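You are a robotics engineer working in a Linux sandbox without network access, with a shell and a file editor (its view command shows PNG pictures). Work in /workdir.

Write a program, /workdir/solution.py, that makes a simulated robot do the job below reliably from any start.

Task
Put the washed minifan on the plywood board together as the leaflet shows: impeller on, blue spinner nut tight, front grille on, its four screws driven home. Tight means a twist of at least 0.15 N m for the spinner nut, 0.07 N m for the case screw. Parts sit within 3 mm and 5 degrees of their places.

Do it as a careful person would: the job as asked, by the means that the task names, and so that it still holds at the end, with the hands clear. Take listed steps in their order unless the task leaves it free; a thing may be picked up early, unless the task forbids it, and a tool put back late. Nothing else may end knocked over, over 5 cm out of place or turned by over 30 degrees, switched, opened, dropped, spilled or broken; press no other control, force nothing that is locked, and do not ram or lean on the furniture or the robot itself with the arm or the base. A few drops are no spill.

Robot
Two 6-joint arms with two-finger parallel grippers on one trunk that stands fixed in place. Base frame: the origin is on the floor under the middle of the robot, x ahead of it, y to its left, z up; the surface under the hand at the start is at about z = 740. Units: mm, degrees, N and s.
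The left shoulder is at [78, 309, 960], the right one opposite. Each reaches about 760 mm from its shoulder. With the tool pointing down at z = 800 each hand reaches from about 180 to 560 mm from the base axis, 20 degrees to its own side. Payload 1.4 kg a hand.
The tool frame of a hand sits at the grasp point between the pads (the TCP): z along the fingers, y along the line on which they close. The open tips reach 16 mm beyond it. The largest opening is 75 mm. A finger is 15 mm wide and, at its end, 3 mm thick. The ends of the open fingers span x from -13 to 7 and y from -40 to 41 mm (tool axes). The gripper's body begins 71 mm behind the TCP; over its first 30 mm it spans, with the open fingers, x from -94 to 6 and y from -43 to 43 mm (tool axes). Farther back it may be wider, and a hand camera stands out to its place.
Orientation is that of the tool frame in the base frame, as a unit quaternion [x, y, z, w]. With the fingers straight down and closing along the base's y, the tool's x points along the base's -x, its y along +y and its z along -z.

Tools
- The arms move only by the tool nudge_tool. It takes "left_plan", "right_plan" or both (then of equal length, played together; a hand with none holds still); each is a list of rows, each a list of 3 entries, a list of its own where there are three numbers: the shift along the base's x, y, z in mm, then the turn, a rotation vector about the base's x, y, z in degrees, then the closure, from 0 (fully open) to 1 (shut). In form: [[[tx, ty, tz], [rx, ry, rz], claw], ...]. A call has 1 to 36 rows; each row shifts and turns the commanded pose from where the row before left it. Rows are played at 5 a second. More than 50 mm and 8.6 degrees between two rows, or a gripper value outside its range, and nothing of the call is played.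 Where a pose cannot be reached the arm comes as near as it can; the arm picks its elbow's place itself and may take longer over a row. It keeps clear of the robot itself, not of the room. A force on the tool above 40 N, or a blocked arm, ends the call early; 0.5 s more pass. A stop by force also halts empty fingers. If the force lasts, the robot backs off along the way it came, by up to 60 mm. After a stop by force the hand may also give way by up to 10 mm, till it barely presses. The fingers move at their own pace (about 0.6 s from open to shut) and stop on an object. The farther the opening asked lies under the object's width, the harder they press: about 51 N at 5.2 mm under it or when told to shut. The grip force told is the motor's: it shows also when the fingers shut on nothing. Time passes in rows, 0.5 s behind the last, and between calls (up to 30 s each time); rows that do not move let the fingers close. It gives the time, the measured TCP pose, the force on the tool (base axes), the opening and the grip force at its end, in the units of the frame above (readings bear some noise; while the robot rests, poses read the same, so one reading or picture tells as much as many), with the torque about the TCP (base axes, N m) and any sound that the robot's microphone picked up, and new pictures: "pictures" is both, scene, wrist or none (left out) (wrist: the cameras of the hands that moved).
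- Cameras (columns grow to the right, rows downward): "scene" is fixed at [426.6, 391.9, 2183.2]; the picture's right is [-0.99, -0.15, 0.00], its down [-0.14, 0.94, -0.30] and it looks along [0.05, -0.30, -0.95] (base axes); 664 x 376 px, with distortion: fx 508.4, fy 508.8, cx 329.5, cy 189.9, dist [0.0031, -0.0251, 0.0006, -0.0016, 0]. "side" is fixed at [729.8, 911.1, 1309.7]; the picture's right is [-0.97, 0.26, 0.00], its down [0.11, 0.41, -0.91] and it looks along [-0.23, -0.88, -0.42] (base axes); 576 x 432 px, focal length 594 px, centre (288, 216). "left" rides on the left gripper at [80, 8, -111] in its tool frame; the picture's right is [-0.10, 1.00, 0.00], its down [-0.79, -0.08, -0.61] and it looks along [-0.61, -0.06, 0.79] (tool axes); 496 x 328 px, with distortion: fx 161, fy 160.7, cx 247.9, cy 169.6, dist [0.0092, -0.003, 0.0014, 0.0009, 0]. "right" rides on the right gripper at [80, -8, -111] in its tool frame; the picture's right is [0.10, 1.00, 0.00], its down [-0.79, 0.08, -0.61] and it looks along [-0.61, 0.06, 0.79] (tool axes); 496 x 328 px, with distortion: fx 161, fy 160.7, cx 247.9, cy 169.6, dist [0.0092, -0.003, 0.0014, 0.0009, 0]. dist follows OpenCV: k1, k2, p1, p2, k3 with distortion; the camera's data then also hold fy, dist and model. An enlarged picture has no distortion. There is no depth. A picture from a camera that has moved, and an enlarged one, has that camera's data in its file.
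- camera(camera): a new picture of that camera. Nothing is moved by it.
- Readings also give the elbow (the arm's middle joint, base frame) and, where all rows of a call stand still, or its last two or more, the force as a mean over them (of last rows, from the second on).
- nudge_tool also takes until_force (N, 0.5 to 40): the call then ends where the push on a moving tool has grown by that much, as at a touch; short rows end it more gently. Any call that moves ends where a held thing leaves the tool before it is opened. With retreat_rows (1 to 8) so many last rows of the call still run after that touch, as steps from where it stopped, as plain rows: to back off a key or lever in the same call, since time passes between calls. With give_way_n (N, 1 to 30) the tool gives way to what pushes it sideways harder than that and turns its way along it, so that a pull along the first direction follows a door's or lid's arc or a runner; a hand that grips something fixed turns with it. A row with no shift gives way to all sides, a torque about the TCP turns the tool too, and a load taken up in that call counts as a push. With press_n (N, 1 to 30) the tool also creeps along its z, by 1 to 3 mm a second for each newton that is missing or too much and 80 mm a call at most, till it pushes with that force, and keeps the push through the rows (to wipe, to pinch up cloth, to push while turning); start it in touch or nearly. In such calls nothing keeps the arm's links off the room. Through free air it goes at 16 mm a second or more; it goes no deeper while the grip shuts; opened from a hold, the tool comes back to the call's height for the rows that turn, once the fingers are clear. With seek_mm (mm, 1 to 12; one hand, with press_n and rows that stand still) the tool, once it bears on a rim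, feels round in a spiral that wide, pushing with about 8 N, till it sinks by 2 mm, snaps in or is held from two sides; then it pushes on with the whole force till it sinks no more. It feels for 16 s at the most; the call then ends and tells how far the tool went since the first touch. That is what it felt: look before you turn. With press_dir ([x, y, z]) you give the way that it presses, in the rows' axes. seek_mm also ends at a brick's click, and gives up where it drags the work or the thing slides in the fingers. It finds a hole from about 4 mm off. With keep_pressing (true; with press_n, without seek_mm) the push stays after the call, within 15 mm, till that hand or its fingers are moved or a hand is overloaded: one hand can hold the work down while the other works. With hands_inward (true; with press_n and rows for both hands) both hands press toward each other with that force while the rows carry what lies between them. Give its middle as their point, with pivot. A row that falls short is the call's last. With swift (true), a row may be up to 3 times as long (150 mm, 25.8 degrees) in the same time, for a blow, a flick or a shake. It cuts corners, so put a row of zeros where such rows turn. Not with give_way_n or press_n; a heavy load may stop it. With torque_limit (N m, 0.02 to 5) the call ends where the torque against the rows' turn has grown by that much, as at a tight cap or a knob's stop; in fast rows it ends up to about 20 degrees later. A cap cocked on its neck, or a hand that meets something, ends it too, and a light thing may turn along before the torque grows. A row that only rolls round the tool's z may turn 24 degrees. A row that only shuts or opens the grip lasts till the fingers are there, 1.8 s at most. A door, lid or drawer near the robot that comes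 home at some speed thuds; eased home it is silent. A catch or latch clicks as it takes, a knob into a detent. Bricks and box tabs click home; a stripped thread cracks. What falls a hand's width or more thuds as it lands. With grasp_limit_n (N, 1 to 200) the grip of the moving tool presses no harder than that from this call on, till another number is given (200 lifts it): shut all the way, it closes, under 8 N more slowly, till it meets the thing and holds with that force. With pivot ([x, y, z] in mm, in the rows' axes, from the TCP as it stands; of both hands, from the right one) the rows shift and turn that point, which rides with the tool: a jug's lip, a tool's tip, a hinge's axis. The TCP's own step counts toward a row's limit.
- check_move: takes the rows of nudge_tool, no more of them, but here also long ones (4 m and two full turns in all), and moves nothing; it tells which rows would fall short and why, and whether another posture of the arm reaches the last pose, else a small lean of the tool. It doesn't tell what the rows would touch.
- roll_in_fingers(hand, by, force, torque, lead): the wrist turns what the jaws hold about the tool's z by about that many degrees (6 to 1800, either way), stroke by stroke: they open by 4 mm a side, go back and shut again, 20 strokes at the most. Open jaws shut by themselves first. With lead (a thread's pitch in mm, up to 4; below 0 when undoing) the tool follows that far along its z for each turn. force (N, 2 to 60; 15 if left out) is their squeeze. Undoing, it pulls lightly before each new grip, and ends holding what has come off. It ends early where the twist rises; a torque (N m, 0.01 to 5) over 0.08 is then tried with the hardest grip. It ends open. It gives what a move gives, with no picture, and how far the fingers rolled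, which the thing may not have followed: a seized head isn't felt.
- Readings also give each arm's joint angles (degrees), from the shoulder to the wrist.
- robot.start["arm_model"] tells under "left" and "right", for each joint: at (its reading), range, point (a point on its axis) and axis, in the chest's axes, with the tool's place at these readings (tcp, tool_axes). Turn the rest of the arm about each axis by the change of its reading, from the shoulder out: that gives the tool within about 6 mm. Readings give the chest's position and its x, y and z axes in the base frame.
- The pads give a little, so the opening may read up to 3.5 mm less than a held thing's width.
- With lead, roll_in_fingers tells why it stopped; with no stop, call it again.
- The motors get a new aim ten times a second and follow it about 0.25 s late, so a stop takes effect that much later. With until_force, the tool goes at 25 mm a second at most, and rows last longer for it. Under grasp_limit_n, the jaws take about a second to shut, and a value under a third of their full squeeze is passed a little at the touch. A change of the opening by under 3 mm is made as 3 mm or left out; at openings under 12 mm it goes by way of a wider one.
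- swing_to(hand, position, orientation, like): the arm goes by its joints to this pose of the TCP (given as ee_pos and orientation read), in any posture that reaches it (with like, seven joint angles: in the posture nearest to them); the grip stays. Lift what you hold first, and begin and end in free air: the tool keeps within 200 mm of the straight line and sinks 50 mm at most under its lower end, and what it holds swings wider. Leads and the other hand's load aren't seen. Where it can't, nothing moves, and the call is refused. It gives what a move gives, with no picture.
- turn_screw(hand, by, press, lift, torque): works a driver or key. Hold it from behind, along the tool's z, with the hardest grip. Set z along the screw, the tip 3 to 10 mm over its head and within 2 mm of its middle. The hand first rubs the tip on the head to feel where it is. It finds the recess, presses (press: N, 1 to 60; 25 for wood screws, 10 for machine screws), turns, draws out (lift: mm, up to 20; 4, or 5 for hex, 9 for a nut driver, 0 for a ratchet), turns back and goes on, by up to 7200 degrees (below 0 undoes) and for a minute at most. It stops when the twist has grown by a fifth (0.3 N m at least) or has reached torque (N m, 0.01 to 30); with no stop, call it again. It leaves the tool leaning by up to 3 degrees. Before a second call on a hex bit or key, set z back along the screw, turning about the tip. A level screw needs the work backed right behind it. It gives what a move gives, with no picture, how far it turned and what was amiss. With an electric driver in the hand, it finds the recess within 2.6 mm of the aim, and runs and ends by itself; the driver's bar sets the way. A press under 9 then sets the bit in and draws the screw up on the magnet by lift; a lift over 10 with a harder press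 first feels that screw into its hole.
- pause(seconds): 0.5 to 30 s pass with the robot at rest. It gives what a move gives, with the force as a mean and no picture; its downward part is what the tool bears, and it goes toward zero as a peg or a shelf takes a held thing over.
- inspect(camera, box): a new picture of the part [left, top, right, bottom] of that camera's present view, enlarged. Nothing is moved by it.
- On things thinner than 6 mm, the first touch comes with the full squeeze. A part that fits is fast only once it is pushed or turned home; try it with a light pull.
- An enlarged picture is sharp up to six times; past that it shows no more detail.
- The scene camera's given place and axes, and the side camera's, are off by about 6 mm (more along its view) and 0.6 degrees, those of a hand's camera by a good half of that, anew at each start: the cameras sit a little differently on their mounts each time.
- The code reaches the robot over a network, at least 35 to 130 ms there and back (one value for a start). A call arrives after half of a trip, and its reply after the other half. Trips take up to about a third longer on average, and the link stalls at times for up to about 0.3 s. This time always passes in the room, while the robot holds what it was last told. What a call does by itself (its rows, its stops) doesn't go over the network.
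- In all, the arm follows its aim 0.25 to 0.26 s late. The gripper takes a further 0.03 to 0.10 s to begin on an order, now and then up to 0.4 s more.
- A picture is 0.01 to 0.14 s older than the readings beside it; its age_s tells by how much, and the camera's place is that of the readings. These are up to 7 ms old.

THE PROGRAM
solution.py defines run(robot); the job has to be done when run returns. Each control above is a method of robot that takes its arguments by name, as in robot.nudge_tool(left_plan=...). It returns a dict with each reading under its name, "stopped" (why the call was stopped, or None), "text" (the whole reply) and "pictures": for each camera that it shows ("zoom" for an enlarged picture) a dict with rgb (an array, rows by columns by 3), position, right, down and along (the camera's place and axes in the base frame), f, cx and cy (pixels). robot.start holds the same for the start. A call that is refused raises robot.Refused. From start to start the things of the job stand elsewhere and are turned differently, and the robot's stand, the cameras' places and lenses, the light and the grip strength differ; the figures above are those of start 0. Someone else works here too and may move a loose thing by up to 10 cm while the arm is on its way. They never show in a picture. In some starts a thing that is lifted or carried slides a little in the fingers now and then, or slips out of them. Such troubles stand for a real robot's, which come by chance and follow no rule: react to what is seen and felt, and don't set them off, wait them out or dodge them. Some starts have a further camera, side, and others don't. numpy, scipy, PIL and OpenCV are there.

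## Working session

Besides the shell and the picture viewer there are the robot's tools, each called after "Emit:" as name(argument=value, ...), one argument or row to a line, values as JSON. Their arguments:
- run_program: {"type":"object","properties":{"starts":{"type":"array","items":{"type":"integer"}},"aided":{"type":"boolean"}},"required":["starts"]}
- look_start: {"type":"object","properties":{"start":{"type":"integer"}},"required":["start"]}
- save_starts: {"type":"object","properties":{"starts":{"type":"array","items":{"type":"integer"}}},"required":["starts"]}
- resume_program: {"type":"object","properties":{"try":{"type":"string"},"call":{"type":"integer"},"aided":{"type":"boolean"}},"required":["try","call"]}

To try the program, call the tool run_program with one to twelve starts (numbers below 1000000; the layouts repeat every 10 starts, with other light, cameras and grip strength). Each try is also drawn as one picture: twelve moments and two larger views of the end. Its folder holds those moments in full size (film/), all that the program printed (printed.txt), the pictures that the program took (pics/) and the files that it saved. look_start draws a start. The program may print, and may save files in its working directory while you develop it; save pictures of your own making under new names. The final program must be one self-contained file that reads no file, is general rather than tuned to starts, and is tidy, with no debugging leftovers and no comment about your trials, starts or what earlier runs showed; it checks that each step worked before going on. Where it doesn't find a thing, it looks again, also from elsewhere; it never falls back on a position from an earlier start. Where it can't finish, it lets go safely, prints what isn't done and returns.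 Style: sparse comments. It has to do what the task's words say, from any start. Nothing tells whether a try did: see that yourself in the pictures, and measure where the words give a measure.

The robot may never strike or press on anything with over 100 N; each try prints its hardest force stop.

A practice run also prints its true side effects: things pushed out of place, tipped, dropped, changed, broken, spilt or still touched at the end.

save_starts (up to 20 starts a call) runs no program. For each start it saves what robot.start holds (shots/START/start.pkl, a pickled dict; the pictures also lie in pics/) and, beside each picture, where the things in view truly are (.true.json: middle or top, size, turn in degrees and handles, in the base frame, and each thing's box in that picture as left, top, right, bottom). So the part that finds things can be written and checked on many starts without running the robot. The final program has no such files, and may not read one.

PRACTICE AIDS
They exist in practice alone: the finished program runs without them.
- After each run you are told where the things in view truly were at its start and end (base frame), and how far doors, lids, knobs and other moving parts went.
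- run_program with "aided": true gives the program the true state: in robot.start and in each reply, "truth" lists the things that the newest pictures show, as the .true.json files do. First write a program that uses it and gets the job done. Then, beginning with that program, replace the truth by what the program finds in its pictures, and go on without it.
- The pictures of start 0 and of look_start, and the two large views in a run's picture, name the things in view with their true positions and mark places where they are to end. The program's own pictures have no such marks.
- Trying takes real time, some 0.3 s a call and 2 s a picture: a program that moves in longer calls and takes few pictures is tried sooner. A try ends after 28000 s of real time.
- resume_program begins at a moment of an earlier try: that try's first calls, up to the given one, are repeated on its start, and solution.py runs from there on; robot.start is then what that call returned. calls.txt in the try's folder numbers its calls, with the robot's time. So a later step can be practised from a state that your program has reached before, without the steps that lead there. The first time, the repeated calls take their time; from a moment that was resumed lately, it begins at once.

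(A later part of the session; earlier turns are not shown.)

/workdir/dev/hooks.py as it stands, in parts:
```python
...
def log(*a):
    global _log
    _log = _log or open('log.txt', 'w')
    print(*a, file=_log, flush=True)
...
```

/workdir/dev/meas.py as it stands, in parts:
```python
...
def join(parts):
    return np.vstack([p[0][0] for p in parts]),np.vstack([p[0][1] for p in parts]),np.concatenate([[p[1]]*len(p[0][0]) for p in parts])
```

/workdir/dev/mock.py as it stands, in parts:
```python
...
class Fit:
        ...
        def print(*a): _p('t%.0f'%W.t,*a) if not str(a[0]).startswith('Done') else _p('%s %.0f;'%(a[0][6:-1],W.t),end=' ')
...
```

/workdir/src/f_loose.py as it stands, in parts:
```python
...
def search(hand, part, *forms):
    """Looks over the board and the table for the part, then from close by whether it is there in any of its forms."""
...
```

Emit:
run_program(
  starts=[70,71,72,73,74,75,76,77,78,79,82,83],
  aided=true,
)

```text
start 70: the program ran to its end; ended at 1036 s after 946 calls; force stops 0; side effects: none; picture: runs/040_start70/film.png
truly, at the start (base frame, mm): fan impeller middle [490.0, -245.0, 769.0], turned -139.0 degrees; front grille middle [790.0, 112.0, 773.0], turned -139.0 degrees; spinner nut middle [606.0, 134.0, 763.0], turned -139.0 degrees; case screw middle [418.0, -108.0, 773.0], turned -139.0 degrees; case screw middle [386.0, -70.0, 773.0], turned -139.0 degrees; case screw middle [384.0, -138.0, 773.0], turned -139.0 degrees; case screw middle [352.0, -100.0, 773.0], turned -139.0 degrees; cross screwdriver middle [353.0, -263.0, 769.0], turned -49.0 degrees; motor cage middle [606.0, -58.0, 797.0], turned -139.0 degrees; fan board middle [600.0, -51.0, 780.0], turned -139.0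 degrees; perfume box middle [140.0, -479.0, 758.0], turned -142.0 degrees
truly, at the end (base frame, mm): fan impeller middle [603.0, -49.0, 815.0], turned -120.0 degrees; front grille middle [603.0, -48.0, 854.0], turned -139.0 degrees; spinner nut middle [623.0, 115.0, 763.0], turned -140.0 degrees; case screw middle [531.0, -168.0, 757.0], turned 67.0 degrees; case screw middle [405.0, -60.0, 757.0], turned 173.0 degrees; case screw middle [577.0, -135.0, 757.0], turned -168.0 degrees; case screw middle [517.0, -89.0, 757.0], turned -130.0 degrees; hair oil box middle [196.0, -543.0, 757.0], turned -137.0 degrees; serum box middle [251.0, -608.0, 755.0], turned -136.0 degrees; perfume box middle [140.0, -479.0, 758.0], turned -142.0 degrees; cross screwdriver middle [356.0, -261.0, 769.0], turned -49.0 degrees; mascara box middle [307.0, -672.0, 751.0], turned -134.0 degrees; night cream box middle [105.0, -621.0, 760.0], turned -132.0 degrees; powder box middle [160.0, -686.0, 751.0], turned -145.0 degrees; lipstick box middle [215.0, -750.0, 752.0], turned -143.0 degrees
failed screw the screw lies out of reach
failed screw the screw was not found

start 71: the program ran to its end; ended at 1131 s after 1022 calls; force stops 0; side effects: none; picture: runs/040_start71/film.png
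truly, at the start (base frame, mm): fan impeller middle [491.0, -222.0, 769.0], turned -138.0 degrees; front grille middle [784.0, 140.0, 773.0], turned -138.0 degrees; spinner nut middle [580.0, 155.0, 763.0], turned 47.0 degrees; case screw middle [384.0, -49.0, 773.0], turned -138.0 degrees; cross screwdriver middle [355.0, -242.0, 769.0], turned -48.0 degrees; motor cage middle [603.0, -33.0, 797.0], turned -138.0 degrees; fan board middle [598.0, -26.0, 780.0], turned -138.0 degrees; perfume box middle [146.0, -462.0, 758.0], turned -141.0 degrees
truly, at the end (base frame, mm): fan impeller middle [617.0, -17.0, 815.0], turned -134.0 degrees; front grille middle [636.0, -7.0, 858.0], turned -142.0 degrees; spinner nut middle [624.0, 127.0, 763.0], turned 57.0 degrees; case screw middle [517.0, -74.0, 757.0], turned -14.0 degrees; case screw middle [412.0, -176.0, 757.0], turned -161.0 degrees; case screw middle [583.0, -186.0, 757.0], turned 176.0 degrees; case screw middle [467.0, -204.0, 757.0], turned -119.0 degrees; hair oil box middle [203.0, -526.0, 757.0], turned -136.0 degrees; serum box middle [260.0, -589.0, 755.0], turned -135.0 degrees; perfume box middle [146.0, -462.0, 758.0], turned -141.0 degrees; mascara box middle [316.0, -652.0, 751.0], turned -133.0 degrees; cross screwdriver middle [370.0, -228.0, 769.0], turned -49.0 degrees; night cream box middle [113.0, -605.0, 760.0], turned -131.0 degrees; powder box middle [170.0, -669.0, 751.0], turned -144.0 degrees; lipstick box middle [227.0, -732.0, 752.0], turned -142.0 degrees
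failed screw a fallen screw could not be picked up
failed screw the screw lies out of reach
refused time
failed return_board the fan is not to be seen

start 72: the program ran to its end; ended at 1079 s after 917 calls; force stops 0; side effects: none; picture: runs/040_start72/film.png
truly, at the start (base frame, mm): fan impeller middle [661.0, -109.0, 769.0], turned -76.0 degrees; front grille middle [480.0, 321.0, 773.0], turned -76.0 degrees; spinner nut middle [377.0, 149.0, 763.0], turned -9.0 degrees; case screw middle [507.0, -110.0, 773.0], turned -76.0 degrees; case screw middle [458.0, -122.0, 773.0], turned -76.0 degrees; case screw middle [517.0, -154.0, 773.0], turned -76.0 degrees; case screw middle [469.0, -166.0, 773.0], turned -76.0 degrees; cross screwdriver middle [615.0, -238.0, 769.0], turned 14.0 degrees; motor cage middle [547.0, 80.0, 797.0], turned -76.0 degrees; fan board middle [539.0, 78.0, 780.0], turned -76.0 degrees
truly, at the end (base frame, mm): fan impeller middle [542.0, 76.0, 815.0], turned -50.0 degrees; front grille middle [543.0, 75.0, 854.0], turned -77.0 degrees; spinner nut middle [406.0, 87.0, 763.0], turned -4.0 degrees; case screw middle [525.0, -8.0, 757.0], turned -47.0 degrees; case screw middle [587.0, -25.0, 757.0], turned -122.0 degrees; case screw middle [634.0, 19.0, 846.0], turned -62.0 degrees; case screw middle [452.0, 133.0, 846.0], turned 75.0 degrees; cross screwdriver middle [618.0, -239.0, 769.0], turned 14.0 degrees
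failed screw a fallen screw could not be picked up
refused time

start 73: the program ran to its end; ended at 1164 s after 1070 calls; force stops 0; side effects: none; picture: runs/040_start73/film.png
truly, at the start (base frame, mm): fan impeller middle [656.0, -107.0, 769.0], turned -95.0 degrees; front grille middle [625.0, 358.0, 773.0], turned -95.0 degrees; spinner nut middle [477.0, 247.0, 763.0], turned -95.0 degrees; case screw middle [510.0, -57.0, 773.0], turned -95.0 degrees; case screw middle [460.0, -53.0, 773.0], turned -95.0 degrees; case screw middle [506.0, -102.0, 773.0], turned -95.0 degrees; case screw middle [456.0, -97.0, 773.0], turned -95.0 degrees; perfume box middle [566.0, -517.0, 758.0], turned -98.0 degrees; soap box middle [555.0, -636.0, 754.0], turned -91.0 degrees; cross screwdriver middle [570.0, -214.0, 769.0], turned -5.0 degrees
truly, at the end (base frame, mm): fan impeller middle [605.0, 120.0, 815.0], turned -51.0 degrees; front grille middle [605.0, 120.0, 854.0], turned -94.0 degrees; spinner nut middle [550.0, 247.0, 763.0], turned -72.0 degrees; case screw middle [565.0, -23.0, 757.0], turned -69.0 degrees; case screw middle [659.0, -79.0, 757.0], turned -105.0 degrees; case screw middle [636.0, -80.0, 757.0], turned 160.0 degrees; case screw middle [557.0, -46.0, 757.0], turned 156.0 degrees; perfume box middle [566.0, -517.0, 758.0], turned -98.0 degrees; soap box middle [555.0, -636.0, 754.0], turned -91.0 degrees; hair oil box middle [651.0, -525.0, 757.0], turned -93.0 degrees; cross screwdriver middle [584.0, -203.0, 769.0], turned -3.0 degrees
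failed screw a fallen screw could not be picked up
refused time

start 74: the program ran to its end; ended at 984 s after 915 calls; force stops 5, the hardest at 66 N; side effects: none; picture: runs/040_start74/film.png
truly, at the start (base frame, mm): fan impeller middle [525.0, -180.0, 769.0], turned -135.0 degrees; front grille middle [796.0, 199.0, 773.0], turned -135.0 degrees; spinner nut middle [618.0, 223.0, 763.0], turned -77.0 degrees; case screw middle [407.0, -14.0, 773.0], turned -135.0 degrees; case screw middle [411.0, -82.0, 773.0], turned -135.0 degrees; case screw middle [376.0, -46.0, 773.0], turned -135.0 degrees; cross screwdriver middle [390.0, -209.0, 769.0], turned -45.0 degrees; perfume box middle [195.0, -441.0, 758.0], turned -138.0 degrees; motor cage middle [626.0, 16.0, 797.0], turned -135.0 degrees; hair oil box middle [255.0, -501.0, 757.0], turned -133.0 degrees; fan board middle [620.0, 22.0, 780.0], turned -135.0 degrees
truly, at the end (base frame, mm): fan impeller middle [619.0, 24.0, 815.0], turned -112.0 degrees; front grille middle [620.0, 24.0, 854.0], turned -135.0 degrees; spinner nut middle [632.0, 170.0, 763.0], turned -68.0 degrees; case screw middle [652.0, -110.0, 757.0], turned 41.0 degrees; case screw middle [525.0, 82.0, 757.0], turned -85.0 degrees; case screw middle [619.0, 131.0, 846.0], turned -157.0 degrees; case screw middle [727.0, 24.0, 846.0], turned -171.0 degrees; hair oil box middle [255.0, -501.0, 757.0], turned -133.0 degrees; serum box middle [316.0, -560.0, 755.0], turned -132.0 degrees; perfume box middle [195.0, -441.0, 758.0], turned -138.0 degrees; mascara box middle [376.0, -620.0, 751.0], turned -130.0 degrees; night cream box middle [171.0, -586.0, 760.0], turned -128.0 degrees; powder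 box middle [231.0, -646.0, 751.0], turned -141.0 degrees; cross screwdriver middle [390.0, -208.0, 769.0], turned -44.0 degrees; lipstick box middle [291.0, -706.0, 752.0], turned -139.0 degrees
failed nuts the spinner nut lies out of reach
failed screw the screw lies out of reach
failed screw the screw was not found

start 75: the program ran to its end; ended at 893 s after 786 calls; force stops 2, the hardest at 40 N; side effects: none; picture: runs/040_start75/film.png
truly, at the start (base frame, mm): fan impeller middle [497.0, -250.0, 769.0], turned -139.0 degrees; front grille middle [771.0, 85.0, 773.0], turned -140.0 degrees; spinner nut middle [611.0, 130.0, 763.0], turned -139.0 degrees; case screw middle [425.0, -114.0, 773.0], turned -139.0 degrees; case screw middle [392.0, -76.0, 773.0], turned -139.0 degrees; case screw middle [391.0, -143.0, 773.0], turned -139.0 degrees; case screw middle [358.0, -105.0, 773.0], turned -139.0 degrees; cross screwdriver middle [361.0, -268.0, 769.0], turned -49.0 degrees; motor cage middle [612.0, -62.0, 797.0], turned -139.0 degrees; perfume box middle [149.0, -485.0, 758.0], turned -142.0 degrees; fan board middle [607.0, -56.0, 780.0], turned -139.0 degrees; hair oil box middle [204.0, -549.0, 757.0], turned -137.0 degrees
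truly, at the end (base frame, mm): fan impeller middle [616.0, -52.0, 815.0], turned -124.0 degrees; front grille middle [617.0, -52.0, 854.0], turned -139.0 degrees; spinner nut middle [613.0, 98.0, 763.0], turned -132.0 degrees; case screw middle [624.0, 55.0, 846.0], turned -116.0 degrees; case screw middle [490.0, -23.0, 757.0], turned -106.0 degrees; case screw middle [484.0, -58.0, 757.0], turned -58.0 degrees; case screw middle [475.0, -77.0, 757.0], turned 113.0 degrees; hair oil box middle [204.0, -549.0, 757.0], turned -137.0 degrees; perfume box middle [149.0, -485.0, 758.0], turned -142.0 degrees; serum box middle [260.0, -613.0, 755.0], turned -136.0 degrees; cross screwdriver middle [371.0, -266.0, 769.0], turned -49.0 degrees; mascara box middle [316.0, -678.0, 751.0], turned -134.0 degrees; night cream box middle [114.0, -628.0, 760.0], turned -132.0 degrees; powder box middle [169.0, -692.0, 751.0], turned -145.0 degrees; lipstick box middle [225.0, -756.0, 752.0], turned -143.0 degrees
failed screw a fallen screw could not be picked up
failed screw a fallen screw could not be picked up
failed screw the screw lies out of reach

start 76: the program ran to its end; ended at 893 s after 826 calls; force stops 0; side effects: none; picture: runs/040_start76/film.png
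truly, at the start (base frame, mm): fan impeller middle [627.0, -197.0, 769.0], turned -105.0 degrees; front grille middle [671.0, 267.0, 773.0], turned -105.0 degrees; spinner nut middle [507.0, 181.0, 763.0], turned -105.0 degrees; case screw middle [491.0, -125.0, 773.0], turned -105.0 degrees; case screw middle [442.0, -112.0, 773.0], turned -105.0 degrees; case screw middle [479.0, -168.0, 773.0], turned -105.0 degrees; case screw middle [431.0, -156.0, 773.0], turned -105.0 degrees; cross screwdriver middle [525.0, -289.0, 769.0], turned -15.0 degrees; motor cage middle [616.0, 23.0, 797.0], turned -105.0 degrees
truly, at the end (base frame, mm): fan impeller middle [612.0, 33.0, 815.0], turned -49.0 degrees; front grille middle [612.0, 33.0, 854.0], turned -104.0 degrees; spinner nut middle [533.0, 171.0, 763.0], turned -102.0 degrees; case screw middle [501.0, -174.0, 757.0], turned -163.0 degrees; case screw middle [469.0, -112.0, 757.0], turned -127.0 degrees; case screw middle [725.0, -119.0, 757.0], turned -131.0 degrees; case screw middle [650.0, -80.0, 757.0], turned -134.0 degrees; perfume box middle [472.0, -587.0, 758.0], turned -108.0 degrees; cross screwdriver middle [536.0, -282.0, 769.0], turned -13.0 degrees; hair oil box middle [554.0, -609.0, 757.0], turned -103.0 degrees; soap box middle [442.0, -703.0, 754.0], turned -101.0 degrees; night cream box middle [524.0, -725.0, 760.0], turned -98.0 degrees; serum box middle [637.0, -631.0, 755.0], turned -102.0 degrees
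failed screw the screw lies out of reach
failed screw the screw lies out of reach
failed screw the screw lies out of reach

start 77: the program ran to its end; ended at 1053 s after 932 calls; force stops 0; side effects: none; picture: runs/040_start77/film.png
truly, at the start (base frame, mm): fan impeller middle [614.0, -230.0, 769.0], turned -101.0 degrees; front grille middle [630.0, 236.0, 773.0], turned -101.0 degrees; spinner nut middle [465.0, 151.0, 763.0], turned -26.0 degrees; case screw middle [425.0, -157.0, 773.0], turned -101.0 degrees; case screw middle [465.0, -211.0, 773.0], turned -101.0 degrees; case screw middle [416.0, -201.0, 773.0], turned -101.0 degrees; cross screwdriver middle [518.0, -328.0, 769.0], turned -11.0 degrees; motor cage middle [590.0, -11.0, 797.0], turned -101.0 degrees; fan board middle [581.0, -10.0, 780.0], turned -101.0 degrees
truly, at the end (base frame, mm): fan impeller middle [578.0, -14.0, 815.0], turned -61.0 degrees; front grille middle [578.0, -13.0, 854.0], turned -101.0 degrees; spinner nut middle [475.0, 58.0, 763.0], turned -22.0 degrees; case screw middle [480.0, -147.0, 757.0], turned 19.0 degrees; case screw middle [421.0, -161.0, 773.0], turned -143.0 degrees; case screw middle [527.0, -205.0, 757.0], turned -152.0 degrees; case screw middle [629.0, -107.0, 850.0], turned 134.0 degrees; cross screwdriver middle [515.0, -333.0, 769.0], turned -11.0 degrees; perfume box middle [484.0, -630.0, 758.0], turned -104.0 degrees; hair oil box middle [567.0, -646.0, 757.0], turned -99.0 degrees; soap box middle [460.0, -747.0, 754.0], turned -97.0 degrees
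failed screw a fallen screw could not be picked up
refused time

start 78: the program ran to its end; ended at 906 s after 850 calls; force stops 1, the hardest at 42 N; side effects: none; picture: runs/040_start78/film.png
truly, at the start (base frame, mm): fan impeller middle [494.0, -202.0, 769.0], turned -137.0 degrees; front grille middle [806.0, 162.0, 773.0], turned -61.0 degrees; spinner nut middle [596.0, 181.0, 763.0], turned -137.0 degrees; case screw middle [418.0, -68.0, 773.0], turned -137.0 degrees; case screw middle [384.0, -32.0, 773.0], turned -137.0 degrees; case screw middle [385.0, -99.0, 773.0], turned -137.0 degrees; case screw middle [351.0, -62.0, 773.0], turned -137.0 degrees; cross screwdriver middle [359.0, -225.0, 769.0], turned -47.0 degrees; perfume box middle [155.0, -449.0, 758.0], turned -140.0 degrees; motor cage middle [603.0, -11.0, 797.0], turned -137.0 degrees; fan board middle [598.0, -4.0, 780.0], turned -137.0 degrees; hair oil box middle [212.0, -511.0, 757.0], turned -135.0 degrees
truly, at the end (base frame, mm): fan impeller middle [600.0, -3.0, 815.0], turned -120.0 degrees; front grille middle [601.0, -2.0, 854.0], turned -47.0 degrees; spinner nut middle [681.0, 239.0, 763.0], turned -126.0 degrees; case screw middle [443.0, -63.0, 757.0], turned -161.0 degrees; case screw middle [531.0, 28.0, 757.0], turned -110.0 degrees; case screw middle [512.0, -32.0, 757.0], turned -91.0 degrees; case screw middle [362.0, -112.0, 757.0], turned -177.0 degrees; hair oil box middle [212.0, -511.0, 757.0], turned -135.0 degrees; serum box middle [270.0, -573.0, 755.0], turned -134.0 degrees; perfume box middle [155.0, -449.0, 758.0], turned -140.0 degrees; mascara box middle [328.0, -636.0, 751.0], turned -132.0 degrees; cross screwdriver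 middle [361.0, -224.0, 769.0], turned -47.0 degrees; night cream box middle [124.0, -593.0, 760.0], turned -130.0 degrees; powder box middle [182.0, -655.0, 751.0], turned -143.0 degrees; soap box middle [67.0, -530.0, 754.0], turned -133.0 degrees; lipstick box middle [240.0, -717.0, 752.0], turned -141.0 degrees
failed screw a fallen screw could not be picked up
failed screw a fallen screw could not be picked up
failed screw the screw lies out of reach
failed screw the screw lies out of reach

start 79: the program ran to its end; ended at 878 s after 755 calls; force stops 0; side effects: none; picture: runs/040_start79/film.png
truly, at the start (base frame, mm): fan impeller middle [668.0, -205.0, 769.0], turned -99.0 degrees; front grille middle [664.0, 261.0, 773.0], turned -99.0 degrees; spinner nut middle [510.0, 159.0, 763.0], turned -99.0 degrees; case screw middle [525.0, -147.0, 773.0], turned -99.0 degrees; case screw middle [475.0, -139.0, 773.0], turned -99.0 degrees; case screw middle [518.0, -192.0, 773.0], turned -99.0 degrees; case screw middle [468.0, -184.0, 773.0], turned -99.0 degrees; perfume box middle [554.0, -609.0, 758.0], turned -102.0 degrees; cross screwdriver middle [576.0, -307.0, 769.0], turned -9.0 degrees
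truly, at the end (base frame, mm): fan impeller middle [615.0, 1.0, 815.0], turned -63.0 degrees; front grille middle [616.0, 1.0, 854.0], turned -100.0 degrees; spinner nut middle [525.0, 130.0, 763.0], turned -91.0 degrees; case screw middle [704.0, 62.0, 846.0], turned -102.0 degrees; case screw middle [572.0, -82.0, 763.0], turned 42.0 degrees; case screw middle [648.0, -126.0, 757.0], turned -62.0 degrees; cross screwdriver middle [561.0, -319.0, 769.0], turned -9.0 degrees; perfume box middle [554.0, -609.0, 758.0], turned -102.0 degrees; soap box middle [535.0, -728.0, 754.0], turned -95.0 degrees; hair oil box middle [638.0, -622.0, 757.0], turned -97.0 degrees
failed screw a fallen screw could not be picked up
failed screw a fallen screw could not be picked up
failed return_board the fan is not to be seen

start 82: the program ran to its end; ended at 945 s after 822 calls; force stops 0; side effects: none; picture: runs/040_start82/film.png
truly, at the start (base frame, mm): fan impeller middle [661.0, -109.0, 769.0], turned -76.0 degrees; front grille middle [480.0, 321.0, 773.0], turned -76.0 degrees; spinner nut middle [377.0, 148.0, 763.0], turned -9.0 degrees; case screw middle [507.0, -110.0, 773.0], turned -76.0 degrees; case screw middle [458.0, -122.0, 773.0], turned -76.0 degrees; case screw middle [517.0, -154.0, 773.0], turned -76.0 degrees; case screw middle [469.0, -166.0, 773.0], turned -76.0 degrees; motor cage middle [547.0, 79.0, 797.0], turned -76.0 degrees; fan board middle [539.0, 77.0, 780.0], turned -76.0 degrees
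truly, at the end (base frame, mm): fan impeller middle [540.0, 73.0, 815.0], turned -50.0 degrees; front grille middle [540.0, 73.0, 854.0], turned -77.0 degrees; spinner nut middle [399.0, 135.0, 763.0], turned -10.0 degrees; case screw middle [597.0, 165.0, 846.0], turned -86.0 degrees; case screw middle [586.0, -39.0, 757.0], turned 173.0 degrees; case screw middle [483.0, -18.0, 846.0], turned 14.0 degrees; case screw middle [631.0, 16.0, 846.0], turned 44.0 degrees; cross screwdriver middle [614.0, -242.0, 769.0], turned 14.0 degrees
failed screw the screw lies out of reach

start 83: the program ran to its end; ended at 904 s after 838 calls; force stops 0; side effects: none; picture: runs/040_start83/film.png
truly, at the start (base frame, mm): fan impeller middle [656.0, -106.0, 769.0], turned -95.0 degrees; front grille middle [625.0, 359.0, 773.0], turned -95.0 degrees; spinner nut middle [477.0, 247.0, 763.0], turned -95.0 degrees; case screw middle [510.0, -57.0, 773.0], turned -95.0 degrees; case screw middle [460.0, -52.0, 773.0], turned -95.0 degrees; case screw middle [506.0, -102.0, 773.0], turned -95.0 degrees; case screw middle [456.0, -97.0, 773.0], turned -95.0 degrees; cross screwdriver middle [570.0, -214.0, 769.0], turned -5.0 degrees
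truly, at the end (base frame, mm): fan impeller middle [610.0, 114.0, 815.0], turned -57.0 degrees; front grille middle [610.0, 113.0, 854.0], turned -96.0 degrees; spinner nut middle [524.0, 220.0, 763.0], turned -89.0 degrees; case screw middle [678.0, 30.0, 846.0], turned -96.0 degrees; case screw middle [544.0, 198.0, 846.0], turned 103.0 degrees; case screw middle [591.0, 22.0, 757.0], turned 165.0 degrees; case screw middle [615.0, -39.0, 757.0], turned -132.0 degrees; perfume box middle [566.0, -517.0, 758.0], turned -98.0 degrees; soap box middle [555.0, -636.0, 754.0], turned -91.0 degrees; cross screwdriver middle [577.0, -209.0, 769.0], turned -6.0 degrees; hair oil box middle [651.0, -525.0, 757.0], turned -93.0 degrees
failed nuts the spinner nut lies out of reach
failed screw a fallen screw could not be picked up
failed screw the screw lies out of reach
```

```bash
cd /workdir; cat > dev/t93.py <<'E'
import re,sys,glob
for f in sorted(glob.glob('runs/%s_*/log.txt'%sys.argv[1])):
    out=[]; n=0
    num=lambda s:','.join('%d'%round(float(x)) for x in s.replace(',',' ').split())
    for l in open(f):
        m=re.match(r'#(\d+)',l)
        if m: n=int(m[1])
        if l.startswith('>> DROPPED screw'): out.append('\n  #%d DROP(%s)'%(n,num(re.search(r'\[(.*?)\]',l)[1])))
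        elif re.match(r'>> search t\d+ screw ',l): m=re.search(r'on board \[(.*?)\] (\S+)',l); out.append('S(%s;%d)'%(num(m[1]),float(m[2])))
        elif l.startswith('>> search FAILED'): out.append('NOTFOUND')
        elif re.match(r'>> take t\d+ screw ',l): w=l.split(); out.append(('T%s'%w[5] if w[4]=='True' else 'x%d'%n))
        elif re.match(r'>> stand_screw',l) and 'True' in l: out.append('STOOD')
        elif re.match(r'>> hover',l): out.append('h' if 'FAILED' not in l else 'hFAIL')
        elif 'passed its limit' in l: out.append('FORCE#%d'%n)
        elif 'left the tool' in l and 'travel' in l and '_dtravel' not in l: out.append('SLIP#%d'%n)
    print(f[5:16],' '.join(out))
E
python3 dev/t93.py 040
```

```text
040_start70 T7.6 
  #354 DROP(150,-68,23) S(217,-126,-78;-152) T7.8 
  #380 DROP(126,-73,45) S(172,-126,-78;-135) x408 S(218,-75,-78;-133) T8.0 hFAIL S(171,-127,-78;-138) T7.6 hFAIL x524 S(140,-56,-82;-1) T8.0 S(218,-75,-78;-167) x590 S(218,-75,-78;-144) x607 S(218,-75,-78;-167) T7.6 
  #626 DROP(119,-52,52) S(127,-64,-83;106) T8.2 S(127,-94,-83;119) T8.4 S(198,-7,-83;112) T7.6 
  #736 DROP(133,-15,45) S(228,2,-83;103) T8.0 S(222,9,-83;120) T7.6 x829 S(224,10,-83;121) T7.6 
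  #850 DROP(104,51,51) S(93,-27,-83;-29) x865 S(248,-4,-84;-30) T7.6 
  #887 DROP(164,-13,14) NOTFOUND
040_start71 T7.7 
  #342 DROP(148,-64,26) S(217,-126,-78;-125) T7.7 
  #368 DROP(122,-74,49) S(137,-65,-82;11) T7.9 S(171,-127,-78;-131) x423 S(217,-75,-78;-137) x443 S(171,-127,-78;-136) x463 S(217,-76,-78;-144) x479 S(217,-76,-78;-164) x496 S(172,-127,-78;-133) x516 S(218,-75,-78;-143) x532 T7.6 
  #545 DROP(120,-117,18) S(217,-75,-78;-152) x569 S(218,-75,-78;-144) x586 S(218,-75,-78;-136) T7.7 
  #605 DROP(120,-58,52) S(140,-43,-83;138) x640 S(-1,302,-98;-177) x663 S(137,-37,-83;-43) x691 S(137,-51,-83;-125) T7.7 S(200,18,-83;-102) T7.6 
  #760 DROP(122,47,49) S(121,-123,-82;72) T7.9 S(158,-73,-83;-21) x841 S(155,-80,-83;152) x867 S(154,-44,-82;-99) T7.7 
  #890 DROP(122,-22,45) S(259,-13,-83;80) T7.7 h h hFAIL
040_start72 T7.7 
  #356 DROP(147,-39,36) S(221,-75,-78;-139) x380 S(221,-75,-78;-138) x397 S(154,-43,-78;18) T7.7 
  #421 DROP(123,-10,52) S(222,-125,-78;-134) x446 S(175,-124,-78;-166) x463 S(175,-125,-77;-93) x479 S(174,-124,-78;-119) x497 S(174,-124,-78;-148) x514 S(174,-124,-78;-144) x532 S(174,-124,-78;-168) x550 S(174,-125,-78;-135) x568 T7.7 
  #583 DROP(164,20,21) S(174,-125,-78;-90) T7.7 
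  #609 DROP(114,30,52) S(170,12,-78;58) T7.7 h STOOD x665 S(222,-125,-78;-158) T7.7 
  #686 DROP(155,-89,5) S(113,-12,-83;99) T7.9 S(263,-15,-83;94) T7.7 
  #748 DROP(128,-9,46) S(114,-24,-85;-29) x783 S(160,-110,-82;159) T8.1 S(264,-12,-83;119) T7.7 h h h h h
040_start73 T7.5 
  #346 DROP(145,-42,38) S(219,-124,-78;-119) x370 S(219,-124,-78;-101) x391 S(219,-123,-78;-127) x408 S(173,-124,-78;-100) x425 S(219,-124,-78;-125) x442 S(219,-124,-78;-122) x460 S(220,-124,-78;-124) x479 S(220,-78,-78;-111) x495 T7.8 
  #509 DROP(123,46,52) S(218,-129,-77;-68) T7.5 
  #539 DROP(170,-65,1) S(173,-128,-77;-85) T7.8 hFAIL S(171,-125,-77;9) T7.5 h STOOD x657 S(148,-47,-82;41) x685 S(146,-45,-82;37) x710 S(176,-38,-82;53) x750 S(144,-45,-82;34) x775 S(121,43,-82;73) T7.8 S(264,44,-83;73) T7.8 
  #826 DROP(192,49,18) S(204,44,-83;84) T7.8 S(101,98,-82;-69) T8.1 S(260,46,-83;78) T7.5 
  #924 DROP(222,52,2) S(175,-41,-82;66) x966 S(170,-39,-82;64) T7.8
040_start74 T7.8 
  #308 DROP(134,-64,42) S(217,-128,-78;-147) x332 S(217,-128,-78;-159) x350 S(218,-128,-77;-163) FORCE#361 FORCE#362 x365 S(218,-77,-78;-167) x383 S(218,-128,-78;-157) FORCE#394 x399 S(217,-129,-77;-174) FORCE#410 FORCE#411 T7.4 
  #417 DROP(186,-112,-20) S(201,-116,-77;47) T7.8 h STOOD T7.8 
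  #490 DROP(107,-118,29) S(219,-76,-78;-169) x514 S(114,-123,-77;56) T7.8 
  #534 DROP(34,-111,52) S(218,-76,-78;-175) T8.0 h h h h STOOD x648 S(138,-55,-83;-11) T7.8 S(229,0,-84;-9) T7.8 
  #704 DROP(188,27,-18) S(178,44,-83;-2) T7.8 S(247,-3,-83;-4) T7.6 
  #772 DROP(114,68,51) S(37,-109,-77;51) S(72,119,-84;136) x805 S(37,-109,-77;105) S(37,-109,-78;41) S(37,-109,-78;18) NOTFOUND
040_start75 T7.8 
  #368 DROP(112,-46,52) S(217,-126,-78;-128) FORCE#386 FORCE#387 T7.4 
  #393 DROP(127,-75,42) S(172,-126,-78;-126) x418 S(219,-74,-78;-135) x443 S(219,-75,-78;-143) x460 S(116,-51,-77;-8) S(172,-126,-78;-135) x487 S(172,-126,-78;-127) x504 S(172,-125,-78;-132) x520 S(172,-126,-78;-123) x538 T7.8 
  #551 DROP(83,-110,52) S(87,-110,-77;-5) S(219,-75,-78;-154) x580 S(219,-75,-78;-120) x596 S(87,-110,-77;22) S(219,-74,-78;-139) T7.8 
  #620 DROP(118,-79,48) S(116,-50,-77;10) T7.8 h STOOD x684 S(88,-110,-77;-14) S(88,-111,-78;-40) S(88,-110,-78;-28) S(88,-110,-77;-31) S(88,-110,-77;-43) S(88,-110,-77;-33) S(87,-110,-77;-38) S(87,-110,-77;-30) x735 S(100,-83,-83;41)
040_start76 T7.6 
  #340 DROP(164,-67,7) S(220,-123,-78;-153) T7.8 
  #369 DROP(206,-116,-28) S(220,-74,-78;-156) x393 S(174,-123,-78;-149) x412 S(174,-123,-78;-144) x431 S(220,-74,-78;-162) x447 S(219,-74,-78;-142) x468 S(174,-124,-78;-154) T7.6 hFAIL S(221,-73,-78;-145) x551 S(221,-74,-78;-148) x568 S(221,-73,-78;-162) x586 S(221,-73,-78;-152) x605 S(206,-116,-83;16) T7.8 S(258,-11,-84;43) T7.6 T7.6 
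  #691 DROP(193,-62,-20) S(258,-11,-83;39) T7.6 
  #717 DROP(120,5,48) S(101,62,-84;162) x732 S(207,-50,-83;8) T7.6 
  #757 DROP(118,48,50) S(102,61,-83;162) x772 S(101,62,-83;163)
040_start77 T7.6 
  #355 DROP(155,-55,22) S(174,-124,-78;-139) x379 S(219,-125,-78;-154) x396 S(219,-124,-78;178) x412 S(219,-124,-78;-162) x429 S(219,-124,-78;-160) x446 S(219,-124,-78;-146) x466 S(219,-125,-78;-165) x483 S(219,-124,-78;-166) x500 T7.6 
  #514 DROP(182,-19,0) S(220,-124,-78;-162) x538 S(219,-124,-78;-149) T7.6 
  #556 DROP(181,-63,-2) S(174,-125,-78;-161) x582 S(173,-125,-78;-150) x599 S(173,-124,-78;-143) x616 S(174,-124,-78;-145) x635 S(173,-125,-78;-150) x653 S(174,-124,-78;-147) x670 S(173,-124,-78;-155) T7.6 hFAIL S(171,-118,-83;11) x750 S(208,-59,-83;94) T7.8 S(185,-12,-84;-11) T7.8 S(259,-14,-83;94) T7.8 h
040_start78 T7.7 
  #344 DROP(148,-67,25) S(172,-127,-78;-144) x371 S(218,-75,-78;-148) x391 S(217,-126,-78;-122) FORCE#406 T7.4 
  #417 DROP(189,-98,-12) S(173,-127,-78;-147) x441 S(218,-76,-78;-159) x461 S(172,-127,-78;-123) x477 S(218,-76,-78;-157) x495 S(172,-127,-78;-99) x513 S(172,-127,-78;-143) x530 S(172,-126,-78;-116) x546 S(172,-126,-78;-125) x562 T7.7 
  #577 DROP(66,-111,52) S(218,-76,-78;-157) x601 S(218,-76,-78;-153) x617 S(218,-75,-78;179) x633 S(218,-76,-78;-151) T7.7 
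  #651 DROP(108,-55,52) S(159,-61,-82;-73) T7.7 S(249,-83,-83;65) x712 S(69,-115,-77;53) S(69,-116,-77;44) S(69,-115,-77;36) S(69,-115,-77;43) S(251,-83,-82;64) x752 S(252,-83,-82;65) x772 S(69,-115,-78;16) x781 S(86,-41,-83;-164) x790 S(69,-115,-77;37) T8.3 
  #812 DROP(75,-113,51) S(86,-41,-83;-164)
040_start79 T7.7 
  #333 DROP(139,-32,49) S(145,-35,-77;12) T7.6 
  #361 DROP(136,-27,52) S(222,-72,-78;-152) x385 S(146,-34,-77;20) T7.6 h STOOD T7.7 
  #437 DROP(107,60,52) S(175,-124,-78;-144) T7.8 
  #463 DROP(116,-20,52) S(221,-123,-78;-151) x486 S(112,60,-77;68) S(91,-30,-77;-143) S(91,-31,-77;-121) S(111,61,-77;81) S(91,-31,-78;144) S(90,-31,-78;120) S(91,-30,-77;141) x536 S(112,60,-77;74) S(91,-30,-77;167) S(91,-30,-78;134) S(218,-125,-77;-110) x577 S(111,60,-77;69) S(90,-30,-78;-71) S(90,-31,-78;-113) S(91,-31,-77;155) T7.7 
  #614 DROP(138,-85,25) S(112,61,-77;84) S(90,-30,-78;121) S(112,60,-77;83) S(91,-31,-77;164) S(152,-88,-77;-4) T7.7 
  #667 DROP(136,-84,28) S(91,-30,-77;-163) S(138,-87,-77;20) T7.7 h STOOD
040_start82 T7.7 
  #348 DROP(130,-16,52) S(174,-124,-78;-125) x372 S(134,-22,-78;14) T7.6 
  #396 DROP(133,-23,52) S(174,-125,-78;-120) x422 S(134,-23,-78;52) T7.7 h STOOD T7.7 
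  #488 DROP(112,62,52) S(115,51,-83;128) T7.9 S(261,61,-83;88) T8.1 S(175,-124,-78;-145) x576 S(174,-124,-78;-123) T7.7 
  #596 DROP(136,-16,52) S(222,-124,-78;-119) T7.7 h STOOD x654 S(150,258,-97;111) x666 S(275,16,-82;91) T7.7 
  #688 DROP(277,12,6) S(143,-18,-82;31) T7.9 S(257,-15,-83;79) T7.7 
  #746 DROP(156,-8,23) S(279,10,-83;105) T7.7 h STOOD
040_start83 T7.6 
  #283 DROP(157,-54,20) S(219,-124,-77;-101) x307 S(219,-125,-78;-97) x323 S(221,-74,-78;-108) x339 S(173,-124,-78;-92) x357 S(219,-124,-78;-103) x374 S(221,-74,-78;-144) x391 S(219,-124,-78;-101) x408 S(221,-74,-78;-115) x424 T7.6 
  #437 DROP(221,-79,-32) S(219,-125,-78;-106) x460 S(219,-125,-78;-103) T7.6 
  #479 DROP(131,23,52) S(221,-74,-78;-106) T7.9 hFAIL S(158,-60,-77;2) T7.6 h STOOD T7.6 
  #595 DROP(134,-100,19) S(233,-38,-82;119) T7.9 S(259,-15,-83;112) T7.6 
  #669 DROP(119,-9,47) S(155,-115,-82;-145) T7.9 S(260,-15,-83;-108) T7.6 h STOOD x764 S(95,-11,-84;107)
```

```bash
cd /workdir && for f in runs/0[234]*/log.txt; do grep -B3 -h "^#.*left the tool" $f | grep "^#" | awk -v f=$f '{print substr(f,6,11), $1,$2,$3, substr($0, index($0,"at ["), 32)}' | tail -n +1; done | sed 's/\] .*/]/' | awk '{print}' | head -90
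```

```text
020_start2/ #53 pick t90.9 at [-254.12   -2.21  -43.38]
020_start2/ #54 settle t91.7 at [-253.75   -0.65  -43.18]
020_start2/ #55 pick t93.5 at [-254.41   -0.81  -43.58]
020_start2/ #56 pick t95.2 at [-253.61   -0.19  -19.23]
023_start2/ #160 take t224.1 at [ 219.81 -129.62  -49.17]
023_start2/ #161 take t225.8 at [ 219.36 -130.16  -25.87]
023_start2/ #162 travel t227.5 at [ 212.59 -123.28  112.02]
033_start1/ #219 take t340.2 at [-248.04   -5.21  -43.68]
033_start1/ #220 take t342.0 at [-245.67   -8.07  -25.3 ]
033_start1/ #221 travel t345.1 at [-210.83   -2.72   81.84]
033_start10 #381 settle t526.8 at [224.81 -79.49 -46.42]
033_start10 #383 take t528.1 at [224.95 -79.34 -46.52]
033_start10 #384 take t529.7 at [224.74 -78.67 -21.94]
033_start13 #217 grip_peg t296.0 at [ 174.36 -130.78  -66.73]
033_start13 #218 grip_peg t297.1 at [ 174.14 -129.88  -67.32]
033_start13 #219 slide_board t304.3 at [ 53.53 -78.23 -65.63]
033_start2/ #384 take t553.3 at [313.01  28.85 -72.66]
033_start2/ #385 take t555.1 at [317.34  26.82 -58.92]
033_start2/ #386 travel t557.2 at [296.9   27.83  26.93]
033_start8/ #900 take t1265.5 at [315.92  75.41 -69.71]
033_start8/ #901 take t1267.3 at [314.8   75.05 -45.46]
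033_start8/ #902 travel t1273.9 at [332.57 -50.54 -22.78]
034_start13 #260 take t322.2 at [173.69 -43.48 -70.26]
034_start13 #261 take t324.1 at [173.25 -43.46 -47.58]
034_start13 #263 travel t326.8 at [141.62 -35.47  50.67]
034_start2/ #675 grip_peg t887.5 at [ 176.03 -126.14  -68.36]
034_start2/ #676 settle t888.3 at [ 174.03 -126.    -68.82]
034_start2/ #677 grip_peg t889.3 at [ 174.   -125.08  -68.62]
034_start2/ #678 slide_board t894.9 at [102.56 -18.43 -65.49]
034_start5/ #22 grip_peg t38.2 at [ 172.6  -125.76  -56.15]
034_start5/ #23 grip_peg t39.3 at [ 169.53 -127.77  -56.77]
034_start5/ #24 slide_board t40.7 at [ 159.29 -129.49  -65.99]
037_start22 #566 take t694.1 at [317.78  12.56 -71.03]
037_start22 #567 take t695.9 at [317.85  12.71 -51.55]
037_start22 #568 travel t698.4 at [321.33   1.13 -18.17]
038_start51 #798 take t1124.7 at [272.59 -41.28 -69.08]
038_start51 #799 take t1126.5 at [272.3  -42.3  -46.77]
038_start51 #800 travel t1128.7 at [162.03 -35.64  30.84]
038_start51 #1700 take t2412.3 at [202.44 -48.64 -65.49]
038_start51 #1701 take t2414.2 at [184.41 -60.59 -49.55]
038_start51 #1702 travel t2415.8 at [165.35 -54.37  16.77]
039_start2/ #369 take t532.3 at [ 221.71 -130.01  -47.14]
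039_start2/ #370 take t534.1 at [ 221.98 -129.4   -21.63]
039_start2/ #372 travel t536.2 at [120.17 -83.93  67.03]
039_start22 #498 take t640.7 at [323.02  14.79 -70.92]
039_start22 #499 take t642.5 at [324.85  13.72 -54.49]
039_start22 #500 travel t644.6 at [275.77  12.48  58.67]
039_start51 #733 travel t1034.2 at [-246.13 -488.12  169.17]
039_start51 #734 settle t1035.0 at [-241.09 -489.64  170.92]
039_start51 #735 travel t1041.0 at [271.52 -40.57 -26.81]
039_start51 #945 take t1334.2 at [214.58 -37.9  -67.91]
039_start51 #946 take t1336.1 at [215.82 -39.49 -45.88]
039_start51 #947 travel t1337.7 at [159.49 -36.84  28.45]
039_start64 #1678 travel t2311.9 at [-263.92 -437.95  170.59]
039_start64 #1679 travel t2316.8 at [269.64 -48.81 -28.74]
040_start71 #863 settle t943.8 at [156.59 -86.14 -68.89]
040_start71 #864 settle t944.6 at [156.59 -86.14 -68.89]
040_start71 #866 take t946.5 at [158.21 -85.69 -68.73]
040_start79 #736 slide_board t847.6 at [106.19 -53.21 -64.98]
040_start79 #737 slide_board t849.1 at [ 92.63 -39.38 -64.99]
040_start79 #738 slide_board t850.5 at [ 90.42 -37.95 -65.46]
040_start79 #739 slide_board t851.8 at [ 23.67  28.94 -42.12]
```

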